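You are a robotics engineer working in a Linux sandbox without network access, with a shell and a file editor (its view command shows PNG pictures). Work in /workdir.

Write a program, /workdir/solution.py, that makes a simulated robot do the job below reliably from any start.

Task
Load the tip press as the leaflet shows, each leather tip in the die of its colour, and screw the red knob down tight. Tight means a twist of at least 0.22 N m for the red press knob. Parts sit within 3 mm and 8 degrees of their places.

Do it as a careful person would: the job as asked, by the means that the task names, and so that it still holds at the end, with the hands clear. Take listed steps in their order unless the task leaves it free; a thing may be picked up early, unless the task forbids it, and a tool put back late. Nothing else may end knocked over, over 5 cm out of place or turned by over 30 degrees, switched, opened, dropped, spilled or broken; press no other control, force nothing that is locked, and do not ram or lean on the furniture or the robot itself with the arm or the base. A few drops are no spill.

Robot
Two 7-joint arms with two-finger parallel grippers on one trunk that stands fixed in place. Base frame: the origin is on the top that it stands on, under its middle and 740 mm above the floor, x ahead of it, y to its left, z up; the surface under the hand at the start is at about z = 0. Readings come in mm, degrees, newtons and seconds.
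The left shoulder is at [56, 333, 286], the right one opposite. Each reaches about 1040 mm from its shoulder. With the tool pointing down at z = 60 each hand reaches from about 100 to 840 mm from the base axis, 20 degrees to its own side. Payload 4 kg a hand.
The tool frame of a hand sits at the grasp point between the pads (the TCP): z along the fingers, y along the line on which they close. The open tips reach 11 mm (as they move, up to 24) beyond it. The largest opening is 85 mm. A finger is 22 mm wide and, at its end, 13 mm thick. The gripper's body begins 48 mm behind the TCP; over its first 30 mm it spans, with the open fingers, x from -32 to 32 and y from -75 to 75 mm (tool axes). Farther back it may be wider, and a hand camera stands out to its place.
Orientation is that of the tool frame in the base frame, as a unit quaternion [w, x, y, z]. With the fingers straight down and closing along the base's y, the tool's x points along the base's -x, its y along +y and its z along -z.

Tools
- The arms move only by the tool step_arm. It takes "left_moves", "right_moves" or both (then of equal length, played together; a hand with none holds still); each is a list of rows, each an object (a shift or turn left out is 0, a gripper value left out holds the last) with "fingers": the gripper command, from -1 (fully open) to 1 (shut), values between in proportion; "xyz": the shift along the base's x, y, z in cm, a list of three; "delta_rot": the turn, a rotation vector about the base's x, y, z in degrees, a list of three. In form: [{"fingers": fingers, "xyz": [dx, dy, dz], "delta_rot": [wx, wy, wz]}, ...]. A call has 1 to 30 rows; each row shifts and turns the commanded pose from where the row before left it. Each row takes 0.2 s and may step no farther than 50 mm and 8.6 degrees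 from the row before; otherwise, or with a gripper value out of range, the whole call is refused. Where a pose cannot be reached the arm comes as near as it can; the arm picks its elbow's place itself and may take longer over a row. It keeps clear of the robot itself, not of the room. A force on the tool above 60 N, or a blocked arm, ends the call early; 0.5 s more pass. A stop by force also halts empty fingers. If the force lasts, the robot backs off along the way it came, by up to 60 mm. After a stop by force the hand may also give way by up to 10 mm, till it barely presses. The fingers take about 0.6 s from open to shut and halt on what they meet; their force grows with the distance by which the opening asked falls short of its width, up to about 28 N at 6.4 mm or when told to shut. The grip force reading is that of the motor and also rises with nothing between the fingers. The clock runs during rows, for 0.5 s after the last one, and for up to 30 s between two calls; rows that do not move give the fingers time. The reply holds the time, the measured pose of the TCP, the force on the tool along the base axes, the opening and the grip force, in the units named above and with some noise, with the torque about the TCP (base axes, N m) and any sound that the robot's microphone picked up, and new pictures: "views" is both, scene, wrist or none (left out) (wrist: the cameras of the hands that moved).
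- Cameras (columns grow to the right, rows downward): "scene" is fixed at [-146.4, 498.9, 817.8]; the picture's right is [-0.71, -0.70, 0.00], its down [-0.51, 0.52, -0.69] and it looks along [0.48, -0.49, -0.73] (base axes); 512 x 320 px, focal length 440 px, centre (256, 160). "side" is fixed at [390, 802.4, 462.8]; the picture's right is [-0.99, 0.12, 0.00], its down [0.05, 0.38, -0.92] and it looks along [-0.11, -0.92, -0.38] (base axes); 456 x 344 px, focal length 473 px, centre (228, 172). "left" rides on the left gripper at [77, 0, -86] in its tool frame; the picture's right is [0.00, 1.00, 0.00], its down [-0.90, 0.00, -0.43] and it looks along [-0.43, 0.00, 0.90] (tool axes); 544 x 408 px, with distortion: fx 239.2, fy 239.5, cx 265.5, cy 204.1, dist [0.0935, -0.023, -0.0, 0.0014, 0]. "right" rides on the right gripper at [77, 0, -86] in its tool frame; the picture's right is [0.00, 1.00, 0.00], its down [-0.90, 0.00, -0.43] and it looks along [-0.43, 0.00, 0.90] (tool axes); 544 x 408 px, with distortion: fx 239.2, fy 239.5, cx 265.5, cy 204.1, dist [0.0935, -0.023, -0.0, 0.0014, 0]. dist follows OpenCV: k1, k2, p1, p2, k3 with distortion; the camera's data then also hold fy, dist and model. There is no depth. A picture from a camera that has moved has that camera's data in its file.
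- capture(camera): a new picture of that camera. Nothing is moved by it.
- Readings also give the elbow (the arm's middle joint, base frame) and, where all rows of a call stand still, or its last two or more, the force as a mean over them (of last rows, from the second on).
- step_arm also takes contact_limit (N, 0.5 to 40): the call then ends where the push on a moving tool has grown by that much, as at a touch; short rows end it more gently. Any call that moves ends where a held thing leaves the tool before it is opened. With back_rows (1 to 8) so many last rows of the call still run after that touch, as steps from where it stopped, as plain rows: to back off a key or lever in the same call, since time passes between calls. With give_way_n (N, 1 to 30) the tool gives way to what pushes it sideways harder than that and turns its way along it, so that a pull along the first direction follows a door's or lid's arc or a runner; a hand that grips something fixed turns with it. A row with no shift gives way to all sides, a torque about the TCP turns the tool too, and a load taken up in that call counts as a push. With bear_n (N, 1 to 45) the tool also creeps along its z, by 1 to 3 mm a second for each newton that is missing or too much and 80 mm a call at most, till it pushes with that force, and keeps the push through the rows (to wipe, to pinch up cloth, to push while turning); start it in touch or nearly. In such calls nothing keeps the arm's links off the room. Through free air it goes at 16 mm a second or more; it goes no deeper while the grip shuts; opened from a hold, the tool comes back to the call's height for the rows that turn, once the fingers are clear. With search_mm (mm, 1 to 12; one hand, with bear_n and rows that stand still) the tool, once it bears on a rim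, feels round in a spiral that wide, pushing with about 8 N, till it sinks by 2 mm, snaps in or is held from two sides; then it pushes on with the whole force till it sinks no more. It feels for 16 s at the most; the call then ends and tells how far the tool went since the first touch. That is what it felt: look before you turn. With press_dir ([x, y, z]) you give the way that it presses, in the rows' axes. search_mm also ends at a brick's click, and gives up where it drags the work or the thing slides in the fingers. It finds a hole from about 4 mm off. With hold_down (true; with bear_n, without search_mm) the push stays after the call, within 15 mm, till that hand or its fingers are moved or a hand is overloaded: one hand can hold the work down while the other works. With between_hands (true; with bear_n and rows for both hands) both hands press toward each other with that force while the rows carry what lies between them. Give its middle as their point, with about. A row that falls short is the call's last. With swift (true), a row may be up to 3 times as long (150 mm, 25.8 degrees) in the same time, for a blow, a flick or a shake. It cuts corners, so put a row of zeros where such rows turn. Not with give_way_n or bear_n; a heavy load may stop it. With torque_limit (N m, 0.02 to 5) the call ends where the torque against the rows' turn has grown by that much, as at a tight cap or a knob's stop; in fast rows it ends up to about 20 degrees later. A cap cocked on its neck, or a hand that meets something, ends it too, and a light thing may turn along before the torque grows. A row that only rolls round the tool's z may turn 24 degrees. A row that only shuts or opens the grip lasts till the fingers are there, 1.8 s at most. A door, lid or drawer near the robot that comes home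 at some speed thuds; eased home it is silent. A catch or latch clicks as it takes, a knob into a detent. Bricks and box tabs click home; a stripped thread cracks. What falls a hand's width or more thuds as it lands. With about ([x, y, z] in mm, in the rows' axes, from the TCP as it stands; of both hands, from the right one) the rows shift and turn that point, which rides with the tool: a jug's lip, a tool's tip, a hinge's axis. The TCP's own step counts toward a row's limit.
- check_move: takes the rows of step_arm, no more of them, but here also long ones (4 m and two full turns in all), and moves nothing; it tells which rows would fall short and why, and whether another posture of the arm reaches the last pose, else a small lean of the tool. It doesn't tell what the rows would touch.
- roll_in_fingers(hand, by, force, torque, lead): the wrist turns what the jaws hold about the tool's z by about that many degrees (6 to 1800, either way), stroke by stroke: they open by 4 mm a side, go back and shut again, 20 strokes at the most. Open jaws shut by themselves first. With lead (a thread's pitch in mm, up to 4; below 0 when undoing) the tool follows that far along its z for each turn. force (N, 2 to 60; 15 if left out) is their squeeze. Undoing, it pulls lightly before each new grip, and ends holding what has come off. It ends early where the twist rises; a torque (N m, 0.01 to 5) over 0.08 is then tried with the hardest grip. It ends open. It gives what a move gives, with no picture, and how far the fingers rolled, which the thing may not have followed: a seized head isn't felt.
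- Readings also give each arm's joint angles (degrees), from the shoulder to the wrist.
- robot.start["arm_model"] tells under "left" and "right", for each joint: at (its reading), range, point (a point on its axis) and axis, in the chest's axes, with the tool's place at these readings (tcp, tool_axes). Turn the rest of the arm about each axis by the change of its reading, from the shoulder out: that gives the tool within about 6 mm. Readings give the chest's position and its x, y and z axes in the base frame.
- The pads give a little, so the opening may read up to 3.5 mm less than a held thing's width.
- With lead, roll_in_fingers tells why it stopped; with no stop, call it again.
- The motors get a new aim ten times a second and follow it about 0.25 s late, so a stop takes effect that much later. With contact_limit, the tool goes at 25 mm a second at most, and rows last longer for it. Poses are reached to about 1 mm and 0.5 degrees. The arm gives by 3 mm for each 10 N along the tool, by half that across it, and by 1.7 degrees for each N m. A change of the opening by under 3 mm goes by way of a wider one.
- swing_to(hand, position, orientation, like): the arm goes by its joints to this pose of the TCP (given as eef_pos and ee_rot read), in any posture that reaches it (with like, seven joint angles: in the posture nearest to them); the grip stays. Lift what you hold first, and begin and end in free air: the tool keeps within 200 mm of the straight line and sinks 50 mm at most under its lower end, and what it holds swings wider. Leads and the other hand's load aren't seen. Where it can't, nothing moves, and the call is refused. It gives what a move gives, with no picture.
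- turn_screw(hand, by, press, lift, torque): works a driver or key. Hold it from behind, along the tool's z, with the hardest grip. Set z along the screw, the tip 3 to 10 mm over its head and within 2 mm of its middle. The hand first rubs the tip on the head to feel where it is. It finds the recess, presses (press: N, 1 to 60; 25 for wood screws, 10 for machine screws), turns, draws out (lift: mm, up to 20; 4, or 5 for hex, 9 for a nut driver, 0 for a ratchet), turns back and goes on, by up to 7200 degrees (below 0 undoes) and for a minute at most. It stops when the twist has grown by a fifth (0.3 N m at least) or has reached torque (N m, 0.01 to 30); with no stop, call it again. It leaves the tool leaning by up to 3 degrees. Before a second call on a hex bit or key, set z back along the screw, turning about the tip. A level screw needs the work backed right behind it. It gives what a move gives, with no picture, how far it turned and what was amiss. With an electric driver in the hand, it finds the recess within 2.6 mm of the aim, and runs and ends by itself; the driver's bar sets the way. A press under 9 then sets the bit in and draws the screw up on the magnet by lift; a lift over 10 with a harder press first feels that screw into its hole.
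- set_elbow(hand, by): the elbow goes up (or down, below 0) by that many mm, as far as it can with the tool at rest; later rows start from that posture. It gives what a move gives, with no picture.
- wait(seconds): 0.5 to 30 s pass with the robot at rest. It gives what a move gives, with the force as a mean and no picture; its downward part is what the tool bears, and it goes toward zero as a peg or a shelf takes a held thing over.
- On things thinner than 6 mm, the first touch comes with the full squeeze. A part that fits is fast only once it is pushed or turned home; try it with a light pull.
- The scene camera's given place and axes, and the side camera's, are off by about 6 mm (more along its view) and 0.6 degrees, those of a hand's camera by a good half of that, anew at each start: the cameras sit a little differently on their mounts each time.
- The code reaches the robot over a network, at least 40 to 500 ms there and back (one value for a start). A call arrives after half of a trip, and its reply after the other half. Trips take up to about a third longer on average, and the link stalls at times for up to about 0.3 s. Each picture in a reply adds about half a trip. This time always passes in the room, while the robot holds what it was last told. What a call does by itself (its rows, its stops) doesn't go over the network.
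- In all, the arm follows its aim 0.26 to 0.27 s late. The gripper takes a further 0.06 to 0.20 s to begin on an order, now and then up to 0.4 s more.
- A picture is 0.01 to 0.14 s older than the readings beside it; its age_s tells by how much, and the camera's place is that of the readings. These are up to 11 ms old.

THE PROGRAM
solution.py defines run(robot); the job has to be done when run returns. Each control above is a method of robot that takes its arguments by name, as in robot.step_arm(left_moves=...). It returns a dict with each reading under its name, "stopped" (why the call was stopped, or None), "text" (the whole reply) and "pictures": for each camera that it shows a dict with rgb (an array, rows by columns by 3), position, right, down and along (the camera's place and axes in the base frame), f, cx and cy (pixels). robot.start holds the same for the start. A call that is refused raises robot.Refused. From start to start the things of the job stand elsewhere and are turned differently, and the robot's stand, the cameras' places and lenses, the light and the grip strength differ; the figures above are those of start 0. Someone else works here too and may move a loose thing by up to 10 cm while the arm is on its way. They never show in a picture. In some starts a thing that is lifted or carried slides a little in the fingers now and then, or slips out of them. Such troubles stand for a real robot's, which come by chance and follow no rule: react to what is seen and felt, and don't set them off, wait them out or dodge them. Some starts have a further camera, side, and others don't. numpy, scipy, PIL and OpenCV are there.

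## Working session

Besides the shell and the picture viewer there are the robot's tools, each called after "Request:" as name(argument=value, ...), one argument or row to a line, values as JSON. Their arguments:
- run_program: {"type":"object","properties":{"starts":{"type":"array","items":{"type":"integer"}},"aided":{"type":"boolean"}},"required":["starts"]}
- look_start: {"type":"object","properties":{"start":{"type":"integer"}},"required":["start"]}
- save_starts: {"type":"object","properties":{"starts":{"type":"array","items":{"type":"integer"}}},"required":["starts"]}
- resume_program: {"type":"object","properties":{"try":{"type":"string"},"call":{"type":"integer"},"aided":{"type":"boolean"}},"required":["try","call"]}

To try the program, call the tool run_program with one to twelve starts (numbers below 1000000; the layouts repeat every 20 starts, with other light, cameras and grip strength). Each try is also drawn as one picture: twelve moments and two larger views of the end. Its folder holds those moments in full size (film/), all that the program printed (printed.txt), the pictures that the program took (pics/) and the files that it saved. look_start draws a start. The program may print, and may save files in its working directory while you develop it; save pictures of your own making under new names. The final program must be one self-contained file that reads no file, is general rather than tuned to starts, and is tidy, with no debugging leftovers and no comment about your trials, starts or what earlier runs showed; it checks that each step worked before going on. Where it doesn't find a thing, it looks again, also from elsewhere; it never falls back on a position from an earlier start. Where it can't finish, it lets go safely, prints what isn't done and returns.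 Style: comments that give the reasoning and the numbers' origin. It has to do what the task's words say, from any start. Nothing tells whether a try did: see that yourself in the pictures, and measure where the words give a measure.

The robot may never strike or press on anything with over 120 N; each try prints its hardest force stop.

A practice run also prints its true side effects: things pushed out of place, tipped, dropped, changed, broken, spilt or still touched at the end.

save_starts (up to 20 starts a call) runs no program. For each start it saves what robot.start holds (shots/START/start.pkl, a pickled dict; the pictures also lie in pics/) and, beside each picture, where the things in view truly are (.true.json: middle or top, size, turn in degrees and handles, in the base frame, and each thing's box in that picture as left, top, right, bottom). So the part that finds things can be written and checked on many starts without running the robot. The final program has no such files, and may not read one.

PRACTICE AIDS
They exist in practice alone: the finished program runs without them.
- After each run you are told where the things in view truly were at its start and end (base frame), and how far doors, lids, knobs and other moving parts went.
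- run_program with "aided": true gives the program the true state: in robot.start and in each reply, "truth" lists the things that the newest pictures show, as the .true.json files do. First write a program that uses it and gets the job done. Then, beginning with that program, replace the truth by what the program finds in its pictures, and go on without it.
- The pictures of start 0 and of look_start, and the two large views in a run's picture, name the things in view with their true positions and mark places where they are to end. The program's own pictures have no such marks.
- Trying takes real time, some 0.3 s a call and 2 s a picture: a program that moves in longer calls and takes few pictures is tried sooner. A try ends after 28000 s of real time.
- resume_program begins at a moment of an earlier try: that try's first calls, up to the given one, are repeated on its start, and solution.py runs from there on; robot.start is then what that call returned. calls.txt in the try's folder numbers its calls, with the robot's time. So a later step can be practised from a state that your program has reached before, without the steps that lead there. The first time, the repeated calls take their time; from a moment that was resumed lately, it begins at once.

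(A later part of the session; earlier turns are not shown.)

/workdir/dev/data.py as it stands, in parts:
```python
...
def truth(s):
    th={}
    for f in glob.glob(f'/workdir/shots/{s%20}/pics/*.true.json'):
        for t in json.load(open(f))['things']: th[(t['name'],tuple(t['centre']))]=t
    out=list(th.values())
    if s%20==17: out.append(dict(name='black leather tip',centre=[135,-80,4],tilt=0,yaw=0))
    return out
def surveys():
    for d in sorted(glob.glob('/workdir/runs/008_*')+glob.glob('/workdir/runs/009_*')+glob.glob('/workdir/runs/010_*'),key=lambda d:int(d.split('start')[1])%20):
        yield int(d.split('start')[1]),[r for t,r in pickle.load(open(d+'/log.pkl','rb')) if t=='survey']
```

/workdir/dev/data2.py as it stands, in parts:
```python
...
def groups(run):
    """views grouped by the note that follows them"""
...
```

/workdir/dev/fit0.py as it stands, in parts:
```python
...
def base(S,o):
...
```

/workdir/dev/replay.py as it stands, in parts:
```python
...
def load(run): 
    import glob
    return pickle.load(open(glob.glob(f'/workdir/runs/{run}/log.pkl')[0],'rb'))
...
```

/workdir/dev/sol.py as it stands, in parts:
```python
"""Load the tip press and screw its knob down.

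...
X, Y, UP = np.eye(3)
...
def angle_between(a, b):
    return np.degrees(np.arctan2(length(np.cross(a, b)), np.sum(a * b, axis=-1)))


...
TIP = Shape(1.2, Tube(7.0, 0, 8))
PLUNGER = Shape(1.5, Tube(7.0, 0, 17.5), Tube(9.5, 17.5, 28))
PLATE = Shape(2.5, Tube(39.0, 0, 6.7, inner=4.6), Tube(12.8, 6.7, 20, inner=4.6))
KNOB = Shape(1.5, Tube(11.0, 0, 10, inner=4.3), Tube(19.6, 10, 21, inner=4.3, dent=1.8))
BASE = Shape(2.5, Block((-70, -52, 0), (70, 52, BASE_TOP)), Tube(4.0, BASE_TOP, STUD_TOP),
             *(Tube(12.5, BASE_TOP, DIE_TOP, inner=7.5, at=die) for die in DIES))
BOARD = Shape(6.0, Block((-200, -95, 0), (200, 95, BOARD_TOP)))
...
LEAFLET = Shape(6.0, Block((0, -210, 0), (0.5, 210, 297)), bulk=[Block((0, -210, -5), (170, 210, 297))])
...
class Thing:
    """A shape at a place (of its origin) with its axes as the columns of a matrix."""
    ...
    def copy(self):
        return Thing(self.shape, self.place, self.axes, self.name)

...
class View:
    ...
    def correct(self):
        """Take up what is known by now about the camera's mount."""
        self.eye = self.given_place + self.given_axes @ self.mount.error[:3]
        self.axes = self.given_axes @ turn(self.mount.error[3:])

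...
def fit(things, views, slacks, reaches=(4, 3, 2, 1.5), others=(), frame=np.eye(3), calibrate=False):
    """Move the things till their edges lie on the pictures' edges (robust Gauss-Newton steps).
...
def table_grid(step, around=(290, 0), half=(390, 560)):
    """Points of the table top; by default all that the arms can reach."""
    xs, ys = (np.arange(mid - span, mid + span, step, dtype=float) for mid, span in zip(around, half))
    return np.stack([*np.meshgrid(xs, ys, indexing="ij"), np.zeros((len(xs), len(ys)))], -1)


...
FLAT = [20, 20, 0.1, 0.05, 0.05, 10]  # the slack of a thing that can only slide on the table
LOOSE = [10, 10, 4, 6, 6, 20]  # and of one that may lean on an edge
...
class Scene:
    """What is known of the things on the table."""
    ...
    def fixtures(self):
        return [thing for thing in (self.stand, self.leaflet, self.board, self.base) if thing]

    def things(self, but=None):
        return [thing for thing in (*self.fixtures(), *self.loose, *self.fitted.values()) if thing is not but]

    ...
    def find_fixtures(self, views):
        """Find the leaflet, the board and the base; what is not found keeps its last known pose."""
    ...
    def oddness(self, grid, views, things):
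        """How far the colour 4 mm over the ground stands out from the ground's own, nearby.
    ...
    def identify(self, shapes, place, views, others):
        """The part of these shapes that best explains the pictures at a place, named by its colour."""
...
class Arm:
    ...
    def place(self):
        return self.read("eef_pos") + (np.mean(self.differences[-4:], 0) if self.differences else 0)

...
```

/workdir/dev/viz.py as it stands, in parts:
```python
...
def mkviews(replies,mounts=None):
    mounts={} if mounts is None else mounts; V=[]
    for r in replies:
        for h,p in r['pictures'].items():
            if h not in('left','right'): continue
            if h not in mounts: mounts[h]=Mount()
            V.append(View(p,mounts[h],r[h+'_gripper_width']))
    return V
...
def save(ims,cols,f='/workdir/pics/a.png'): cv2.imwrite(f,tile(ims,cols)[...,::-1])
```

```bash
cd /workdir && cat src/40_arm.py src/50_plan.py src/60_job.py
```

```text
# ---------------------------------------------------------------------------------------------
# The arms
# ---------------------------------------------------------------------------------------------

def tool_axes(yaw, lean=0.0):
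    """Fingers down, leant about the line on which they close, and turned about the vertical.

    The camera is on the side opposite heading(yaw); a lean above 0 takes the wrist away from it."""
    return turn(np.multiply.outer(yaw, UP)) @ turn(np.multiply.outer(lean, Y)) @ np.diag([-1.0, 1.0, -1.0])


def between(start, end, step):
    """Poses (places, axes) along the straight way between two poses, the start left out."""
    shift, twist = end[0] - start[0], turn_vector(end[1] @ start[1].T)
    n = int(max(length(shift) / step, length(twist) / 8)) + 1  # a row may turn by 8.6 degrees
    shares = np.arange(1, n + 1)[:, None] / n
    return start[0] + shares * shift, turn(shares * twist) @ start[1]


class Kinematics:
    """The robot's model of one arm, for many postures (rows of joint angles) at once."""

    def __init__(self, model, chest):
        self.at, self.range = np.array(model["at"]), np.array(model["range"])
        self.axes, self.points = unit(np.array(model["axis"])), np.array(model["point"]) + chest
        self.tcp = np.array(model["tcp"]) + chest
        self.tool = Rotation.from_matrix(np.transpose(model["tool_axes"])).as_matrix()

    def forward(self, joints):
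        """The tool's places and axes, and a point on and the direction of each joint's axis."""
        spin, shift = np.tile(np.eye(3), (len(joints), 1, 1)), np.zeros((len(joints), 3))
        points, axes = np.empty((2, len(joints), 7, 3))
        for j in range(7):
            points[:, j], axes[:, j] = spin @ self.points[j] + shift, spin @ self.axes[j]
            spin = spin @ turn(np.outer(joints[:, j] - self.at[j], self.axes[j]))
            shift = points[:, j] - spin @ self.points[j]
        return spin @ self.tcp + shift, spin @ self.tool, points, axes

    def solve(self, places, axes, seed=None):
        """Postures for the poses, near the seed or else with the elbow up, and how many degrees
        each stays clear of the joints' limits and of a straight wrist (negative: out of reach)."""
        joints = np.tile([0.0, 30, 0, 95, 0, 55, 0] if seed is None else seed, (len(places), 1))
        if seed is None:
            wrist = places - 310 * axes[:, :, 2] - self.points[1]
            joints[:, 0] = np.degrees(np.arctan2(wrist[:, 1], wrist[:, 0])) * self.axes[0, 2]
            left = self.forward(joints)[1].swapaxes(1, 2) @ axes
            roll = np.arctan2(left[:, 1, 0] - left[:, 0, 1], left[:, 0, 0] + left[:, 1, 1])
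            joints[:, 6] = np.degrees(roll) * (self.axes[6] @ self.tool[:, 2])
        for step in range(14):
            now, now_axes, points, joint_axes = self.forward(joints)
            # 5 mm off counts as much as a degree off.
            error = np.c_[(places - now) / 5, turn_vector(axes @ now_axes.swapaxes(1, 2))]
            slopes = np.concatenate([np.radians(np.cross(joint_axes, now[:, None] - points)) / 5, joint_axes], 2)
            pull = joints * [0, 0, -0.5, 0, -0.1, 0, 0] * (seed is None and step < 10)
            rest = error - np.einsum("nj,njk->nk", pull, slopes)
            damped = slopes.swapaxes(1, 2) @ slopes + 1e-3 * np.eye(6)
            change = pull + (slopes @ np.linalg.solve(damped, rest[..., None]))[..., 0]
            joints = joints + change / np.maximum(1, np.abs(change).max(1, keepdims=True) / 30)
        if seed is None:
            joints[:, 6] = (joints[:, 6] + 180) % 360 - 180
        # The last joint gets 6 degrees in reserve: at its limit the robot swings the elbow out.
        room = np.minimum(joints - self.range[:, 0], self.range[:, 1] - joints) - [0, 0, 0, 0, 0, 0, 6]
        return joints, np.where(length(error) < 0.3, np.minimum(room.min(1), joints[:, 5] - 8), -99)


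class Arm:
    """One arm with its gripper and camera. Both arms share the robot's latest readings."""

    def __init__(self, robot, side, readings):
        self.robot, self.side, self.readings = robot, side, readings
        self.sign = 1 if side == "left" else -1
        self.kinematics = Kinematics(robot.start["arm_model"][side], np.array(robot.start["chest position"]))
        self.mount = Mount()
        # The TCP reading is about 1 mm off the place that the camera's data imply. All things are
        # measured by the camera, so the mean difference is added to the reading.
        self.differences = []
        self.held = None  # the part in the fingers, as a Thing in the tool frame

    def read(self, name):
        return np.array(self.readings[f"{self.side}_{name}"], float)

    @property
    def place(self):
        return self.read("eef_pos") + (np.mean(self.differences[-4:], 0) if self.differences else 0)

    @property
    def axes(self):
        return Rotation.from_quat(np.roll(self.read("ee_rot"), -1)).as_matrix()

    @property
    def opening(self):
        return float(self.read("gripper_width"))

    def call(self, control, **arguments):
        """Use one of the robot's controls; gives why it was stopped, or None."""
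        try:
            reply = getattr(self.robot, control)(**arguments)
        except self.robot.Refused as refusal:
            raise Setback(f"the robot refused {control}: {refusal}") from None
        self.readings.update(reply)
        return reply["stopped"]

    def rows(self, rows, **options):
        return self.call("step_arm", **{f"{self.side}_moves": rows}, **options)

    def follow(self, places, axes, **options):
        """Go through the poses, from the measured one, and come to rest; gives why it stopped early."""
        shifts = np.diff(np.vstack([self.place, places]), axis=0) / 10
        twists = turn_vector(axes @ np.concatenate([[self.axes], axes[:-1]]).swapaxes(1, 2))
        rows = [{"xyz": shift.tolist(), "delta_rot": twist.tolist()} for shift, twist in zip(shifts, twists)]
        rows += [{"xyz": [0, 0, 0]}]
        for first in range(0, len(rows), 30):
            stopped = self.rows(rows[first:first + 30], **options)
            if stopped:
                return stopped
        return None

    def line(self, place, axes, step=20.0, **options):
        return self.follow(*between((self.place, self.axes), (place, axes), step), **options)

    def settle(self, place, axes, within=0.5):
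        """Work off the last millimetre, which the joints' friction leaves."""
        for _ in range(4):
            if length(place - self.place) < within and length(turn_vector(axes @ self.axes.T)) < 0.5:
                return
            self.line(place, axes)

    def swing(self, place, axes):
        """Go by the joints, so as to arrive with the elbow up."""
        joints, _ = self.kinematics.solve(place[None], axes[None])
        self.call("swing_to", hand=self.side, position=place.tolist(), like=joints[0].tolist(),
                  orientation=np.roll(Rotation.from_matrix(axes).as_quat(), 1).tolist())

    def raise_elbow(self):
        """Rows let the elbow drift sideways; the plans count on it being up (third joint near 0)."""
        if abs(self.read("joint angles")[2]) > 12:
            self.call("set_elbow", hand=self.side, by=200)

    def grip(self, opening):
        self.rows([{"fingers": float(np.clip(1 - opening / 42.5, -1, 1))}])

    def look(self):
        view = View(self.robot.capture(camera=self.side)["pictures"][self.side], self.mount, self.opening)
        self.differences.append(view.tool_place - self.read("eef_pos"))
        return view

    def holding(self, place=None, axes=None):
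        """The held part in the base frame, with the tool as it stands or at the given pose."""
        place, axes = (self.place, self.axes) if place is None else (place, axes)
        return Thing(self.held.shape, place + axes @ self.held.place, axes @ self.held.axes, self.held.name)


# ---------------------------------------------------------------------------------------------
# Planning: where a hand can go, look, grip and let go
# ---------------------------------------------------------------------------------------------

ROOMY = 30.0  # more clearance than this is not worth computing


def clearance(things, places, axes, opening, held=None):
    """For each tool pose, the least gap between the hand and the table or any of the things."""
    pieces = [*gripper_pieces(opening), HAND_BACK] + ([held.world(held.shape.points[::3])] if held else [])
    # The pads' size is given; the links and the back of the hand are known only to a few mm.
    doubts = np.repeat([0, 1.5, 3, 0, 1.5, 3, 3, 5, 0][:len(pieces)], [len(piece) for piece in pieces])
    points = np.float32(np.vstack(pieces)) @ np.float32(axes).swapaxes(1, 2) + np.float32(places)[:, None]
    gaps = np.minimum((points[..., 2] - doubts).min(1), ROOMY)
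    for thing in things:
        corners = thing.world(thing.shape.bounds)
        near = np.all((points > corners.min(0) - ROOMY) & (points < corners.max(0) + ROOMY), -1)
        pose, point = np.nonzero(near)
        np.minimum.at(gaps, pose, thing.distance(points[near]) - doubts[point] - 3 * (thing.shape is LEAFLET))
    return gaps


class Planner:
    """Rates tool poses against the scene and the arms' reach, and takes a hand from pose to pose."""

    def __init__(self, scene):
        self.scene = scene
        self.failed = []  # (arm, place, axes) that turned out not to work, to be avoided

    def costs(self, arm, places, axes, opening, least_gap, but=None, way_in=None):
        """How awkward each pose is (inf: impossible). way_in is the shift from each pose to where
        the hand comes from in a straight line; that stretch has to be free as well."""
        joints, room = arm.kinematics.solve(places, axes)
        gaps = np.full(len(places), ROOMY)
        for share in (0,) if way_in is None else (0, 0.2, 0.5, 1):
            ok = np.flatnonzero((room > 0.5) & (gaps >= least_gap))
            if len(ok):
                moved = (places + share * way_in if share else places)[ok]
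                gaps[ok] = np.minimum(gaps[ok], clearance(self.scene.things(but), moved, axes[ok], opening))
                if share == 1:
                    further, further_room = arm.kinematics.solve(moved, axes[ok])
                    room[ok] = np.where(np.abs(further - joints[ok]).max(1) < 45, np.minimum(room[ok], further_room), -99)
        cost = (np.abs(joints - arm.read("joint angles")).max(1) / 200 + 2 * np.maximum(0, 1 - room / 8)
                + 3 * np.maximum(0, 1 - (gaps - least_gap) / 8) + np.maximum(0, -arm.sign * places[:, 1] - 100) / 100)
        for other, place, turned in self.failed:
            alike = (length(places - place) < 40) & (length(turn_vector(axes @ turned.T)) < 35)
            cost += 4 * (alike & (other is arm))
        return np.where((room > 0.5) & (gaps >= least_gap), cost, np.inf)

    def routes(self, arm, place, axes):
        """Ways to a pose, lowest first: straight up, across and straight down.

        The way across is a straight line in the joints' angles, which keeps them within limits
        and goes round the shoulder; on a detour the arm is drawn in or stretched out halfway."""
        start = (arm.place, arm.axes)
        for detour, level in itertools.product((0, 30, -30), (0, 120, 170, 230, 300)):
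            ends = [end + max(0, level - end[2]) * UP for end in (start[0], place)]
            first, room_first = arm.kinematics.solve(ends[0][None], start[1][None], arm.read("joint angles"))
            last, room_last = arm.kinematics.solve(ends[1][None], axes[None])
            if room_first < -20 or room_last < 0:
                continue
            shares = np.linspace(0, 1, 200)[:, None]
            bulge = np.sin(np.pi * shares) * detour * [0, -0.6, 0, 1, 0, -0.4, 0]
            places, turns, _, _ = arm.kinematics.forward(first + shares * (last - first) + bulge)
            places += (1 - shares) * (ends[0] - places[0]) + shares * (ends[1] - places[-1])
            # Keep a pose for about every 20 mm or 7 degrees.
            strides = np.maximum(length(np.diff(places, axis=0)) / 20, length(turn_vector(turns[1:] @ turns[:-1].swapaxes(1, 2))) / 6)
            keep = np.r_[np.diff(np.floor(np.cumsum(strides))) > 0, True]
            legs = [between(start, (ends[0], start[1]), 20), (places[1:][keep], turns[1:][keep]),
                    between((ends[1], turns[-1]), (ends[1], axes), 20), between((ends[1], axes), (place, axes), 20)]
            yield np.vstack([leg[0] for leg in legs]), np.vstack([leg[1] for leg in legs])

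    def travel(self, arm, place, axes):
        """Take the hand, and what it holds, to a pose in free air."""
        things = self.scene.things()
        at_ends = clearance(things, np.array([arm.place, place]), np.array([arm.axes, axes]), arm.opening, arm.held)
        for places, turns in self.routes(arm, place, axes):
            # 15 mm all the way, but for the stretch that leads out of or into a narrow place.
            needed = np.minimum.reduce([np.full(len(places), 15.0), at_ends[0] - 1 + length((places - arm.place)[:, :2]) / 4,
                                        at_ends[1] - 1 + length((places - place)[:, :2]) / 4])
            if np.all(clearance(things, places, turns, arm.opening, arm.held) >= needed):
                stopped = arm.follow(places, turns)
                if not stopped and length(arm.place - place) < 10:
                    return arm.raise_elbow()
                problem = stopped or "it fell short"
                break
        else:
            problem = "no way there is free"
        self.failed.append((arm, place, axes))
        raise Setback(f"the {arm.side} hand did not get to {np.round(place)}: {problem}")

    def viewpoint(self, arms, target, distance, leans=(0, -15, 15), earlier=(), but=None):
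        """An arm and a pose from which the target shows between the open fingers, about that far
        from the camera and, if possible, from a direction 40 degrees off the earlier views'."""
        yaw, lean, far = (a.ravel() for a in np.meshgrid(np.arange(0.0, 360, 20), leans, [0, 50, 110]))
        axes = tool_axes(yaw, lean)
        rays = axes @ turn(-27 * Y) @ UP
        eyes = target - rays * (distance + far)[:, None]
        places = eyes - axes @ CAMERA_PLACE
        cost = far / 50 + np.abs(lean - leans[0]) / 20
        for view in earlier:
            cost += 4 * np.maximum(0, 1 - angle_between(rays, target - view.eye) / 40)
            cost += 2 * np.maximum(0, 1 - angle_between(axes[:, :, 1], view.tool_axes[:, 1]) / 60)
        for thing in self.scene.things(but):
            if thing.distance(target) < 150 and thing.distance(target) > 2:
                cost += [5 * thing.hides(target[None], eye, min(8, thing.distance(target) - 1))[0] for eye in eyes]
        costs = np.array([cost + self.costs(arm, places, axes, 85, 18) for arm in arms])
        which, best = np.unravel_index(np.argmin(costs), costs.shape)
        if not np.isfinite(costs[which, best]):
            raise Setback(f"no hand can look at {np.round(target)}")
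        return arms[which], places[best], axes[best]


# ---------------------------------------------------------------------------------------------
# The job
# ---------------------------------------------------------------------------------------------

# Tool places (for the left hand; mirrored for the right) and leans that overlook the table from
# above the stud's height and short of the leaflet.
SURVEY = [((357, 250, 230), 0), ((357, 50, 230), 0), ((263, 60, 210), 25), ((263, 230, 210), 25)]


class Job:
    def __init__(self, robot):
        readings = dict(robot.start)
        self.arms = [Arm(robot, side, readings) for side in ("left", "right")]
        self.scene = Scene()
        self.planner = Planner(self.scene)

    # ---- getting about

    @staticmethod
    def rest_pose(arm):
        """Out to its own side and higher than the leaflet, where the other arm never comes."""
        return np.array([380.0, arm.sign * 560, 340]), tool_axes(arm.sign * 90.0)

    def unfold(self):
        """Bring both hands to rest, the outer one first, and their elbows up."""
        arms = sorted(self.arms, key=lambda arm: -arm.sign * arm.place[1])
        for arm in arms:
            arm.line(arm.place + [-40, 0, max(0, 340 - arm.place[2])], arm.axes, 30)
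        for arm in arms:
            arm.line(*self.rest_pose(arm), 40)
            arm.swing(*self.rest_pose(arm))

    def rest(self, arm):
        place, axes = self.rest_pose(arm)
        if length(arm.place - place) > 20:
            self.planner.travel(arm, place, axes)
        if abs(arm.read("joint angles")[2]) > 15:
            arm.swing(place, axes)

    def travel(self, arm, place, axes):
        """Move one hand, with the other out of the way."""
        for other in self.arms:
            if other is not arm:
                self.rest(other)
        self.planner.travel(arm, place, axes)

    # ---- looking

    def look_at(self, target, distance, arms=None, **options):
        arm, place, axes = self.planner.viewpoint(arms or self.arms, target, distance, **options)
        self.travel(arm, place, axes)
        if arm.opening < 80:
            arm.grip(85)
        return arm, arm.look()

    def overview(self, arm):
        views = []
        for place, lean in SURVEY:
            self.travel(arm, np.multiply(place, [1.0, arm.sign, 1.0]), tool_axes(arm.sign * 5.0, lean))
            views.append(arm.look())
        return views

    def circle_base(self, arm):
        """Views of the base from all round; turning about two axes shows how the camera is mounted."""
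        views = []
        for lean, distance in ((0, 250), (-20, 230), (20, 250), (-20, 260), (0, 210)):
            target = self.scene.base.world(DIE_TOP * UP)
            views.append(self.look_at(target, distance, [arm], leans=(lean, lean / 2), earlier=views, but=self.scene.base)[1])
        return views
```

```bash
cd /workdir && ls dev runs && cat dev/viz.py dev/data2.py dev/replay.py dev/log_tail.py dev/collect_tail.py dev/t8.py
```

```text
dev:
S0.pkl
arm0.py
collect_tail.py
data.py
data2.py
fit0.py
fit1.py
kin.py
log_tail.py
replay.py
sol.py
t1.py
t2.py
t3.py
t4.py
t5.py
t6.py
t7.py
t8.py
t_col.py
t_kin.py
viz.py

runs:
002_start0
003_start0
004_start0
005_start0
006_start0
007_start0
008_start11
008_start5
009_start20
009_start21
009_start22
009_start23
009_start24
009_start26
009_start27
009_start28
009_start29
010_start30
010_start32
010_start33
010_start34
010_start35
010_start36
010_start37
010_start38
010_start39
011_start11
011_start5
012_start11
013_start42
013_start45
013_start46
013_start47
013_start50
013_start59
from sol import *
import pickle
def Rq(q): return Rotation.from_quat([q[1],q[2],q[3],q[0]]).as_matrix()
def mkviews(replies,mounts=None):
    mounts={} if mounts is None else mounts; V=[]
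    for r in replies:
        for h,p in r['pictures'].items():
            if h not in('left','right'): continue
            if h not in mounts: mounts[h]=Mount()
            V.append(View(p,mounts[h],r[h+'_gripper_width']))
    return V
def tile(ims,cols):
    ims=list(ims)
    while len(ims)%cols: ims.append(0*ims[0])
    return np.vstack([np.hstack(ims[i:i+cols]) for i in range(0,len(ims),cols)])
def draw(v,things,at=None,half=None,size=272,others=(),mask=False):
    rgb=v.picture['rgb'].copy()
    if mask: rgb[v.free==0,2]=np.minimum(255,rgb[v.free==0,2].astype(int)+70)
    if at is None: c0=np.zeros(2); sc=1; im=rgb
    else:
        c=v.project(np.array(at,float)); h=max(4,int(half*v.focal[0]/length(at-v.eye))); c=np.clip(np.round(c),-50,600); c0=c-h; sc=size/(2*h)
        im=cv2.resize(cv2.getRectSubPix(rgb,(2*h,2*h),tuple((c-.5).tolist())),(size,size),interpolation=cv2.INTER_CUBIC)
    for t in things:
        P,_=t.edges(v.eye); P=P[v.shows(P,list(things)+list(others))]
        for u in v.project(P): cv2.circle(im,tuple(np.round((u-c0+.5)*sc-.5).astype(int).tolist()),1 if sc>3 else 0,(0,255,0),-1)
    return im
def save(ims,cols,f='/workdir/pics/a.png'): cv2.imwrite(f,tile(ims,cols)[...,::-1])
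from viz import *
from replay import *
def groups(run):
    """views grouped by the note that follows them"""
    M={'left':Mount(),'right':Mount()}; out=[]; cur=[]; rd={}
    for n,k,r in load(run):
        rd.update(r)
        if n=='capture':
            h=k['camera']; v=View(unpack(r)['pictures'][h],M[h],rd[h+'_gripper_width']); v.side=h; v.q=rd[h+'_joint angles']; cur.append(v)
        if n=='note': out.append((k,cur)); cur=[]
    return out,M
"""Replay a logged try offline: Robot gives back the recorded replies in order."""
import pickle,cv2,numpy as np
class End(BaseException): pass
def unpack(r):
    r=dict(r)
    if r.get('pictures'): r['pictures']={k:{**p,'rgb':cv2.imdecode(p['rgb'],1)} for k,p in r['pictures'].items()}
    return r
def load(run): 
    import glob
    return pickle.load(open(glob.glob(f'/workdir/runs/{run}/log.pkl')[0],'rb'))
class Robot:
    class Refused(Exception): pass
    def __init__(s,run):
        s.log=[e for e in load(run) if e[0]!='note']; s.start=unpack(s.log[0][2]); s.i=1
    def __getattr__(s,name):
        def call(**k):
            if s.i>=len(s.log): raise End('log ends')
            n,kk,r=s.log[s.i]
            if n!=name: raise End(f'diverged at {s.i}: {name} vs logged {n}')
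            s.i+=1
            if 'refused' in r: raise s.Refused(r['refused'])
            return unpack(r)
        return call

# ---- dev only
import pickle, time, traceback
np.set_printoptions(precision=1, suppress=True, linewidth=200)
LOG = []
class Proxy:
    def __init__(s, robot):
        s.r = robot; s.start = robot.start; s.Refused = robot.Refused
        LOG.append(('start', {}, s.pack(robot.start)))
    def pack(s, r):
        r = dict(r)
        if r.get('pictures'):
            r['pictures'] = {k: {**p, 'rgb': cv2.imencode('.png', p['rgb'])[1]} for k, p in r['pictures'].items()}
        return r
    def __getattr__(s, name):
        def call(**k):
            try: r = getattr(s.r, name)(**k)
            except s.Refused as e:
                LOG.append((name, k, {'refused': str(e)})); raise
            LOG.append((name, k, s.pack(r))); return r
        return call
def note(tag, **k): LOG.append(('note', {'tag': tag, **k}, {}))
def logged(fn, robot):
    try: fn(Proxy(robot))
    except Exception: print(traceback.format_exc()[-1500:])
    finally: pickle.dump(LOG, open('log.pkl', 'wb'))
def collect(robot):
    J = Job(robot); S = J.scene
    truth = {}
    J.unfold()
    views = []
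    for arm in J.arms: views += J.overview(arm)
    note('survey')
    S.find_fixtures(views)
    cal = []
    for arm in J.arms[::-1]:
        cal += J.circle_base(arm); print(arm.read('joint angles'))
    note('cal')
    fit([S.base], cal, [LOOSE], (10, 8, 6, 4, 3, 2, 1.5, 1.5), S.things(S.base), calibrate=True)
    print(S.base.middle, round(S.base.support, 2), *[a.mount.error for a in J.arms])
    for n, k, r in LOG:
        for t in r.get('truth') or []:
            if not any(o['name'] == t['name'] and length(np.subtract(o['centre'], t['centre'])) < 5 for o in truth.values()): truth[len(truth)] = t
    for t in truth.values():
        if any(k in t['name'] for k in ('base', 'board', 'leaflet')): continue
        if t.get('tilt', 0) or ('tip' in t['name'] and 'blue' not in t['name']) or 'knob' in t['name']:
            c = np.array(t['centre'], float)
            try:
                arm, v = J.look_at(c, 220)
                J.look_at(c, 175, [arm], leans=(-15, 0), earlier=[v])
            except Setback as e: print(t['name'], e)
            note('close', truth=t)
    for arm in J.arms: J.rest(arm)
    print('t', J.arms[0].readings['t'], 'max q3', max(abs(r[h + '_joint angles'][2]) for n, k, r in LOG[12:] if 'left_joint angles' in r for h in ('left', 'right')))
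def run(robot): logged(collect, robot)
from data2 import *
from scipy.optimize import least_squares
import sys
np.set_printoptions(precision=2,suppress=True,linewidth=200)
for run in ('013_start42','013_start46','013_start59'):
  G,M=groups(run); S=Scene(); S.find_fixtures(G[0][1]); cal=G[1][1]
  fit([S.base],cal,[LOOSE],(10,8,6,4,3,2,1.5,1.5),S.things(S.base),calibrate=True)
  ALL=G[0][1]+cal+[v for k,V in G[2:] for v in V]
  for v in ALL: v.correct()
  fit([S.board],ALL,[FLAT],(5,4,3,2,1.5),S.things(S.board))
  for mode in('mount','+off','+f','+all'):
   out=[]
   for h in M:
    V=[v for v in ALL if v.side==h]; p0=dict(V[0].picture); e0=M[h].error.copy(); x=np.zeros(13); gp=[v.given_place.copy() for v in V]
    act={'mount':range(6),'+off':[0,1,2,3,4,5,10,11,12],'+f':range(7),'+all':range(13)}[mode]; act=list(act)
    def setx(x):
        M[h].error=e0+x[:6]
        for v,g in zip(V,gp):
            v.given_place=g+x[10:13]; v.correct(); v.focal=np.array([p0['f'],p0['fy']])*(1+x[6]/100); v.picture['dist']=p0['dist']+[x[7]/100,0,0,0,0]; v.picture['cx']=p0['cx']+x[8]; v.picture['cy']=p0['cy']+x[9]
    for reach in(4,3,2,1.5):
        D=[]
        for v in V:
            for t in(S.base,S.board):
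                P,n,o,c,sp=match_edges(t,v,S.things(t),reach); D.append((v,P,n,v.project(P)+n*o[:,None],np.sqrt(c*np.minimum(sp/2,1))))
        def res(y):
            z=x.copy(); z[act]=y; setx(z); return np.concatenate([((v.project(P)-q)*n).sum(1)*w for v,P,n,q,w in D])
        so=least_squares(res,x[act],loss='cauchy',f_scale=reach/4,max_nfev=6); x[act]=so.x; setx(x)
    out.append(f'{h} med {np.median(abs(so.fun)):.3f} m{M[h].error} f%,k1%,c {x[6:10]} off {x[10:]}'); setx(0*x)
   print(run,mode,*out,sep='\n   ')
```

View /workdir/start0/pics/000_scene.png

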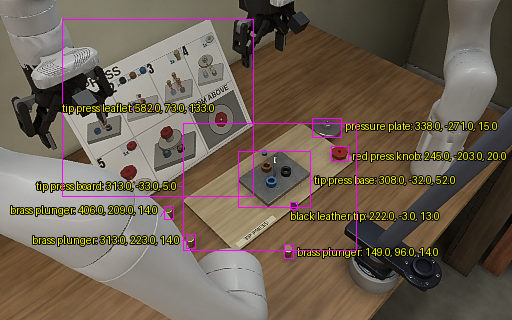

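```bash
cd /workdir/dev && cat data.py && cat t4.py && cat > t9.py <<'EOF'
from data2 import *
import sys,time
np.set_printoptions(precision=1,suppress=True,linewidth=200)
SH={'tip':TIP,'plunger':PLUNGER,'plate':PLATE,'knob':KNOB}
def shape_of(n): return [s for k,s in SH.items() if k in n.replace('tip press','')][0]
for run in ('013_start42','013_start45','013_start46','013_start47','013_start50','013_start59'):
  G,M=groups(run); S=Scene(); S.find_fixtures(G[0][1]); cal=G[1][1]
  T={}
  for n,k,r in load(run):
      for t in r.get('truth') or []: T.setdefault(t['name'],t)
  t0=time.time()
  V=G[0][1]+cal
  fit([S.base,S.board],V,[LOOSE,FLAT],(10,8,6,4,3,2,1.5,1.5),[S.stand,S.leaflet],calibrate=True)
  print(run,'t',round(time.time()-t0,1),'sup',round(S.base.support,2),round(S.board.support,2),M['left'].error,M['right'].error)
  print('  base',S.base.middle,T['tip press base']['centre'],T['tip press base'].get('size'),'board',S.board.middle,T['tip press board']['centre'],T['tip press board'].get('size'))
  for k,W in G[2:]:
      t=k['truth']; c=np.array(t['centre'],float)
      for v in W: v.correct()
      if not W: continue
      p=S.identify([shape_of(t['name'])],c,W,S.things())
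      print('    ',t['name'],t.get('tilt'),None if p is None else (p.middle-c,round(angle_between(p.axis,UP)),round(p.support,2)))
EOF
python3 t9.py
```

```text
import pickle,glob,json,numpy as np
def truth(s):
    th={}
    for f in glob.glob(f'/workdir/shots/{s%20}/pics/*.true.json'):
        for t in json.load(open(f))['things']: th[(t['name'],tuple(t['centre']))]=t
    out=list(th.values())
    if s%20==17: out.append(dict(name='black leather tip',centre=[135,-80,4],tilt=0,yaw=0))
    return out
def surveys():
    for d in sorted(glob.glob('/workdir/runs/008_*')+glob.glob('/workdir/runs/009_*')+glob.glob('/workdir/runs/010_*'),key=lambda d:int(d.split('start')[1])%20):
        yield int(d.split('start')[1]),[r for t,r in pickle.load(open(d+'/log.pkl','rb')) if t=='survey']
from viz import *
from data import *
import time,sys,sol
np.set_printoptions(precision=1,suppress=True,linewidth=200)
only=[int(a) for a in sys.argv[1:]]
for s,R in surveys():
    if only and s%20 not in only: continue
    M={};V=mkviews(R,M); S=Scene(); T=truth(s); t0=time.time()
    S.find_fixtures(V); t1=time.time()
    o=f'{s%20}: '+' '.join(f'{t.support:.2f}' for t in S.fixtures()[1:])
    g=[x for x in T if 'base' in x['name']][0]; S.base.place+=g['centre']-S.base.middle
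    fit([S.base],V,[[.01,.01,.01,3,3,3]],(6,4,3,2,2,1.5),[S.stand,S.leaflet],calibrate=True)
    fit([S.board,S.leaflet],V,[FLAT,FLAT],(5,4,3,2),[S.base])
    t2=time.time()
    p=S.find_plate(V); P=[p] if p else []
    P+=S.find_small_parts(V,table_grid(2.0),S.things()+P); t3=time.time()
    used=set()
    for g in T:
        if any(k in g['name'] for k in('base','board','leaflet')): continue
        c=[p for p in P if length(p.middle-g['centre'])<12]
        if not c: o+=f"\n   MISSING {g['name']} {g['centre']} {g.get('tilt')}"; continue
        p=c[0]; used.add(id(p)); e=length(p.middle-g['centre']); tl=angle_between(p.axis,UP); dt=abs(tl-g.get('tilt',0))
        if p.shape is TIP: dt=min(dt,abs(180-dt))
        ok=all(w in g['name'] for w in p.name.split()) and e<4 and dt<15
        o+=f' {p.name[:3]}{p.support:.2f}' if ok else f"\n   WRONG {g['name']} {g['centre']} {g.get('tilt')} as {p.name} e{e:.1f} tilt{tl:.0f} s{p.support:.2f} ev{p.evidence:.0f}\n"
    for p in P:
        if id(p) not in used: o+=f'\n   FALSE {p.name} {p.middle} tilt{angle_between(p.axis,UP):.0f} s{p.support:.2f} ev{p.evidence:.0f}'
    print(o,f't {t1-t0:.1f} {t3-t2:.1f}',flush=True)
013_start42 t 1.0 sup 0.74 0.69 [ 1.  -1.9 -6.  -0.5  0.1 -0.1] [-1.3 -0.7 -7.8  0.   0.1  0.1]
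  base [277.2 -63.4  50.6] [278.0, -63.0, 52.0] [140.0, 104.0, 85.0] board [313.  -70.    4.1] [313.0, -70.0, 5.0] [400.0, 190.0, 9.0]
     brass plunger 82 (array([-0.6, -0.2, -0.2]), 84, np.float64(0.63))
     brown leather tip 0 (array([-0.9,  0.8, -1. ]), 1, np.float64(0.89))
     black leather tip 0 (array([-0.3,  0.3, -0.6]), 4, np.float64(0.85))
     pressure plate 10 (array([ 1.7,  1. , -0.2]), 8, np.float64(0.64))
     red press knob 0 (array([ 0.6, -0.2, -1.5]), 1, np.float64(0.64))
013_start45 t 0.8 sup 0.73 0.79 [ 3.4  2.1 -4.7 -0.1  0.5  0.2] [ 4.1 -1.8 -3.  -0.5 -0.5  0.1]
  base [178.5 190.6  46.5] [179.0, 190.0, 47.0] [140.0, 104.0, 85.0] board [230.  -73.2   4. ] [230.0, -73.0, 5.0] [400.0, 190.0, 9.0]
     black leather tip 0 (array([ 0.1, -0.6, -0.9]), 5, np.float64(0.71))
     red press knob 0 (array([-0.3,  0.1, -2. ]), 2, np.float64(0.62))
     brown leather tip 0 (array([ 0.1, -0.1, -1.6]), 2, np.float64(0.87))
013_start46 t 1.0 sup 0.65 0.79 [-2.3 -8.6 -3.1 -0.4  0.7 -0.2] [ 2.8 -0.4 -5.5 -0.2 -0.3  0.4]
  base [263.   39.4  51.3] [263.0, 40.0, 52.0] [140.0, 104.0, 85.0] board [268.2  39.8   4.1] [268.0, 40.0, 5.0] [400.0, 190.0, 9.0]
     brown leather tip 90 (array([-0.1, -1.5, -0.9]), 92, np.float64(0.84))
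     brass plunger 82 (array([-1. ,  0.4, -3.5]), 80, np.float64(0.57))
     black leather tip 0 (array([-0.7, -0.8, -1.1]), 2, np.float64(0.87))
     red press knob 0 (array([ 0.6, -0.8, -1.7]), 0, np.float64(0.6))
013_start47 t 0.9 sup 0.69 0.7 [ 2.3 -1.4 -0.6  0.   0.   0.4] [ 1.  -2.3 -3.3 -0.1 -0.   0.1]
  base [183.3  67.   51. ] [184.0, 67.0, 52.0] [140.0, 104.0, 85.0] board [217.6  90.2   4.2] [218.0, 90.0, 5.0] [400.0, 190.0, 9.0]
     brown leather tip 0 (array([-1.1, -0.1, -0.6]), 1, np.float64(0.72))
     black leather tip 0 (array([-0.9,  0.1, -0.5]), 5, np.float64(0.74))
     red press knob 0 (array([-1.5,  0.2, -1.7]), 3, np.float64(0.65))
013_start50 t 1.0 sup 0.72 0.7 [-0.8 -2.4  0.1 -0.1  0.2 -0.2] [-1.2 -1.8 -5.9 -0.3 -0.1 -0.3]
  base [264.  -97.3  49.7] [264.0, -97.0, 50.0] [140.0, 104.0, 85.0] board [318.  -60.3   4.2] [318.0, -60.0, 5.0] [400.0, 190.0, 9.0]
     brown leather tip 0 (array([-0.4, -0.2, -1.4]), 1, np.float64(0.78))
     black leather tip 0 (array([-0.2, -0.6, -1.2]), 2, np.float64(0.88))
     brass plunger 82 (array([-1.1,  0.1, -3.7]), 83, np.float64(0.7))
     pressure plate 8 (array([ 0.1,  0.2, -0.7]), 6, np.float64(0.61))
     red press knob 30 (array([ 0.1,  0.3, -0.6]), 28, np.float64(0.63))
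013_start59 t 1.0 sup 0.69 0.74 [-1.6  1.6  0.6 -0.2  0.3  0.4] [-5.6  1.3 -0.9 -0.4  0.1  0.3]
  base [262.5  -9.8  51.1] [263.0, -10.0, 52.0] [140.0, 104.0, 85.0] board [267.7 -10.1   4.4] [268.0, -10.0, 5.0] [400.0, 190.0, 9.0]
     brown leather tip 0 (array([-0.6, -0.5, -0.8]), 3, np.float64(0.76))
     black leather tip 0 (array([-0.5, -0.7, -0.7]), 4, np.float64(0.79))
     brass plunger 82 (array([ 0. ,  0. , -0.5]), 84, np.float64(0.67))
     red press knob 0 (array([-0.7,  0.4, -1. ]), 1, np.float64(0.61))
```

```bash
cd /workdir/dev && cat > t10.py <<'EOF'
from viz import *
L=pickle.load(open('/workdir/runs/005_start0/log.pkl','rb'))
print([(i,t) for i,(t,r) in enumerate(L) if r.get('pictures')])
ims=[]
for i,(t,r) in enumerate(L):
    if r.get('pictures') and any(k in t for k in('held','hover','after')):
        for h,p in r['pictures'].items():
            if h in('left','right'): ims.append(cv2.resize(p['rgb'][130:330,165:365],(300,300),interpolation=cv2.INTER_CUBIC))
save(ims[:15],5)
L=pickle.load(open('/workdir/runs/006_start0/log.pkl','rb'))
print([(i,t) for i,(t,r) in enumerate(L) if r.get('pictures')])
EOF
python3 t10.py; ls ../runs/007_start0; tail -12 ../runs/007_start0/calls.txt | cut -c1-200; cut -c1-400 ../runs/007_start0/printed.txt | head -30
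```

```text
[(0, 'gripped'), (1, 'held'), (2, 'hover'), (3, 'in'), (4, 'after'), (5, 'gripped'), (6, 'held'), (7, 'hover'), (8, 'in'), (9, 'after'), (10, 'gripped'), (11, 'held'), (12, 'hover'), (13, 'in'), (14, 'after'), (15, 'gripped'), (16, 'held'), (17, 'hover'), (18, 'in'), (19, 'after'), (20, 'gripped'), (21, 'held'), (22, 'hover'), (23, 'in'), (24, 'after'), (25, 'gripped'), (26, 'held'), (27, 'hover'), (28, 'in'), (29, 'after')]
[(0, 'pre'), (1, 'gripped'), (2, 'held'), (3, 'hover'), (4, 'in'), (5, 'after'), (6, 'pre'), (7, 'gripped'), (8, 'held'), (9, 'hover'), (10, 'in')]
calls.txt
film
film.png
log.pkl
pics
printed.txt
solution.py
185 298.4 s step_arm
186 299.4 s step_arm
187 299.7 s capture
188 359.8 s roll_in_fingers
189 360.1 s capture
190 360.5 s capture
191 421.1 s roll_in_fingers
192 421.4 s capture
193 421.7 s capture
194 476.9 s roll_in_fingers
195 477.2 s capture
196 477.5 s capture
grip52 r 297.5 [307.2 -32.9 117.6] err None None  F [0.3, -0.3, -0.7] w 52.2 0.1 
go r 298.4 [305.8 -42.1 115.4] err [ 0.8 -4.4 -2.2] None  F [0.2, -0.3, 0.8] w 52.2 0.0 
go r 299.4 [305.3 -37.5 115.7] err [0.3 0.2 0.3] None  F [0.2, -0.4, -0.2] w 52.2 0.1 
roll r 359.8 [307.2 -35.2 113.5] err None None  F [-0.2, -0.4, -0.4] w 57.5 0.0 
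   TEXT ['t: 359.8', 'fingers rolled: 720.0', 'strokes: 5']
[0.02, 0.0, 0.01] [  74.5   28.6   35.1  115.1  -24.8   43.9 -113.7]
[('tip press base', [307.0, -35.0, 52.0], -93.0, 0), ('red press knob', [307.0, -35.0, 95.0], 61.0, 0)]
roll r 421.1 [307.4 -35.3 111.9] err None None  F [-0.1, 1.6, -0.1] w 58.0 0.1 
   TEXT ['t: 421.1', 'fingers rolled: 720.0', 'strokes: 5']
[-0.01, -0.03, 0.01] [  71.8   27.9   32.   115.7  -24.2   42.5 -114.2]
[('tip press base', [307.0, -35.0, 52.0], -93.0, 0), ('red press knob', [307.0, -35.0, 93.0], 61.0, 0)]
roll r 476.9 [307.3 -35.9 111.3] err None None the twist at the wrist rose to the torque asked for F [0.1, 0.2, 0.4] w 58.0 0.1 
   TEXT ['t: 476.9', 'fingers rolled: 478.0', 'strokes: 5', 'stopped: the twist at the wrist rose to the torque asked for']
[-0.02, -0.01, 0.0] [ 52.   25.8   4.8 115.1  -5.9  39.  -16.6]
[('tip press base', [307.0, -35.0, 52.0], -93.0, 0), ('red press knob', [307.0, -35.0, 91.0], -64.0, 0)]
```

View /workdir/pics/a.png

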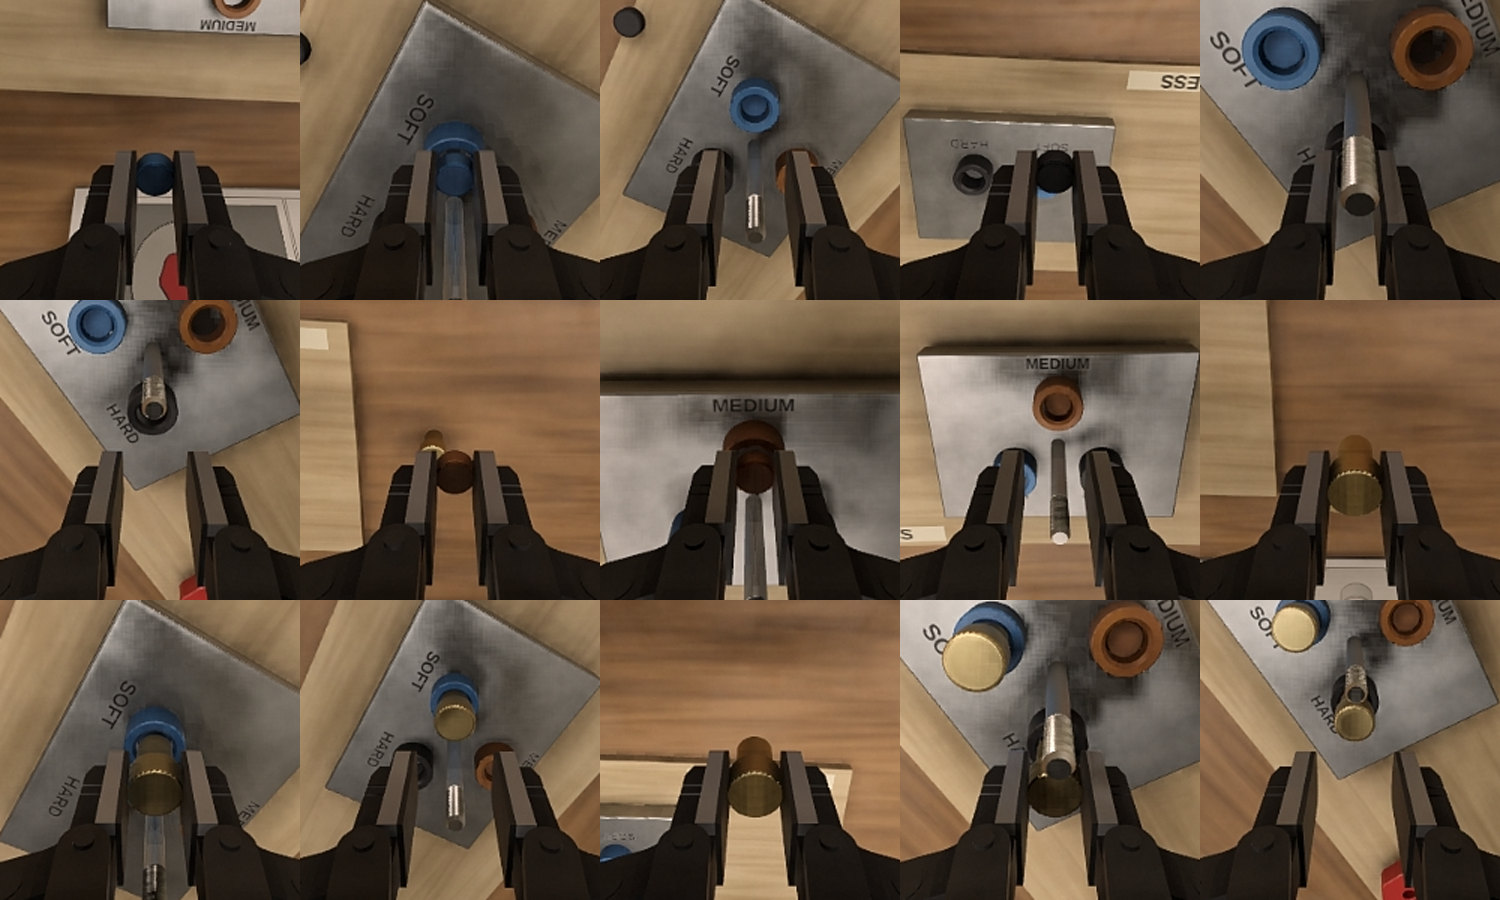

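```bash
cd /workdir/dev
cat > t11.py <<'EOF'
from viz import *
from data import *
import time,sys,sol
np.set_printoptions(precision=2,suppress=True,linewidth=200)
out=[]
for s,R in surveys():
    M={};V=mkviews(R,M); S=Scene(); T=truth(s)
    S.find_fixtures(V)
    g=[x for x in T if 'base' in x['name']][0]; S.base.place+=g['centre']-S.base.middle-[0,0,.5]
    b=[x for x in T if 'board' in x['name']][0]; S.board.place[:2]=b['centre'][:2]
    fit([S.base,S.board],V,[[.3,.3,.3,3,3,3],[.3,.3,.1,.05,.05,3]],(10,8,6,4,3,2,1.5,1.5),[S.stand,S.leaflet],calibrate=True)
    fit([S.leaflet],V,[FLAT],(5,4,3,2),[S.base])
    out.append((s,[M[h].error for h in M],[(t.place,t.axes) for t in (S.leaflet,S.board,S.base)]))
    print(s,[round(t.support,2) for t in S.fixtures()[1:]],end='; ')
pickle.dump(out,open('cal20.pkl','wb'))
EOF
time python3 t11.py
cat > data3.py <<'EOF'
from viz import *
from data import *
def scenes(only=()):
    C={s:(m,p) for s,m,p in pickle.load(open('/workdir/dev/cal20.pkl','rb'))}
    for s,R in surveys():
        if only and s%20 not in only: continue
        M={};V=mkviews(R,M); S=Scene(); m,p=C[s]
        for h,e in zip(M,m): M[h].error=e.copy()
        for v in V: v.correct()
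        S.leaflet,S.board,S.base=[Thing(sh,*q,n) for sh,q,n in zip((LEAFLET,BOARD,BASE),p,('leaflet','board','base'))]
        yield s,S,V,[t for t in truth(s) if not any(k in t['name'] for k in('base','board','leaflet'))]
EOF
cat > t12.py <<'EOF'
from data3 import *
ims=[]
for s,S,V,T in scenes([0,4,8,10,16,2]):
    odd,grid=S.oddness(table_grid(2.0),V,S.things())
    im=np.uint8(np.clip(odd/0.15,0,1)*255)[::-1,::-1]; im=cv2.cvtColor(im,cv2.COLOR_GRAY2RGB).copy()
    for t in T:
        u=(np.array(t['centre'][:2])-grid[0,0,:2])/2; cv2.circle(im,(int(im.shape[1]-1-u[1]),int(im.shape[0]-1-u[0])),9,(255,0,0),1)
    ims.append(im)
save(ims,3)
EOF
python3 t12.py
```

```text
20 [np.float64(0.89), np.float64(0.85), np.float64(0.73)]; 21 [np.float64(0.88), np.float64(0.86), np.float64(0.71)]; 22 [np.float64(0.89), np.float64(0.86), np.float64(0.71)]; 23 [np.float64(0.88), np.float64(0.85), np.float64(0.71)]; 24 [np.float64(0.91), np.float64(0.87), np.float64(0.7)]; 5 [np.float64(0.9), np.float64(0.92), np.float64(0.75)]; 26 [np.float64(0.86), np.float64(0.89), np.float64(0.7)]; 27 [np.float64(0.85), np.float64(0.74), np.float64(0.69)]; 28 [np.float64(0.88), np.float64(0.92), np.float64(0.69)]; 29 [np.float64(0.93), np.float64(0.88), np.float64(0.72)]; 30 [np.float64(0.94), np.float64(0.89), np.float64(0.72)]; 11 [np.float64(0.87), np.float64(0.86), np.float64(0.75)]; 32 [np.float64(0.86), np.float64(0.81), np.float64(0.71)]; 33 [np.float64(0.9), np.float64(0.9), np.float64(0.78)]; 34 [np.float64(0.88), np.float64(0.79), np.float64(0.75)]; 35 [np.float64(0.89), np.float64(0.92), np.float64(0.73)]; 36 [np.float64(0.86), np.float64(0.87), np.float64(0.72)]; 37 [np.float64(0.88), np.float64(0.84), np.float64(0.72)]; 38 [np.float64(0.9), np.float64(0.9), np.float64(0.75)]; 39 [np.float64(0.9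), np.float64(0.8), np.float64(0.73)]; 
real	1m4.449s
user	1m12.169s
sys	0m0.160s
```

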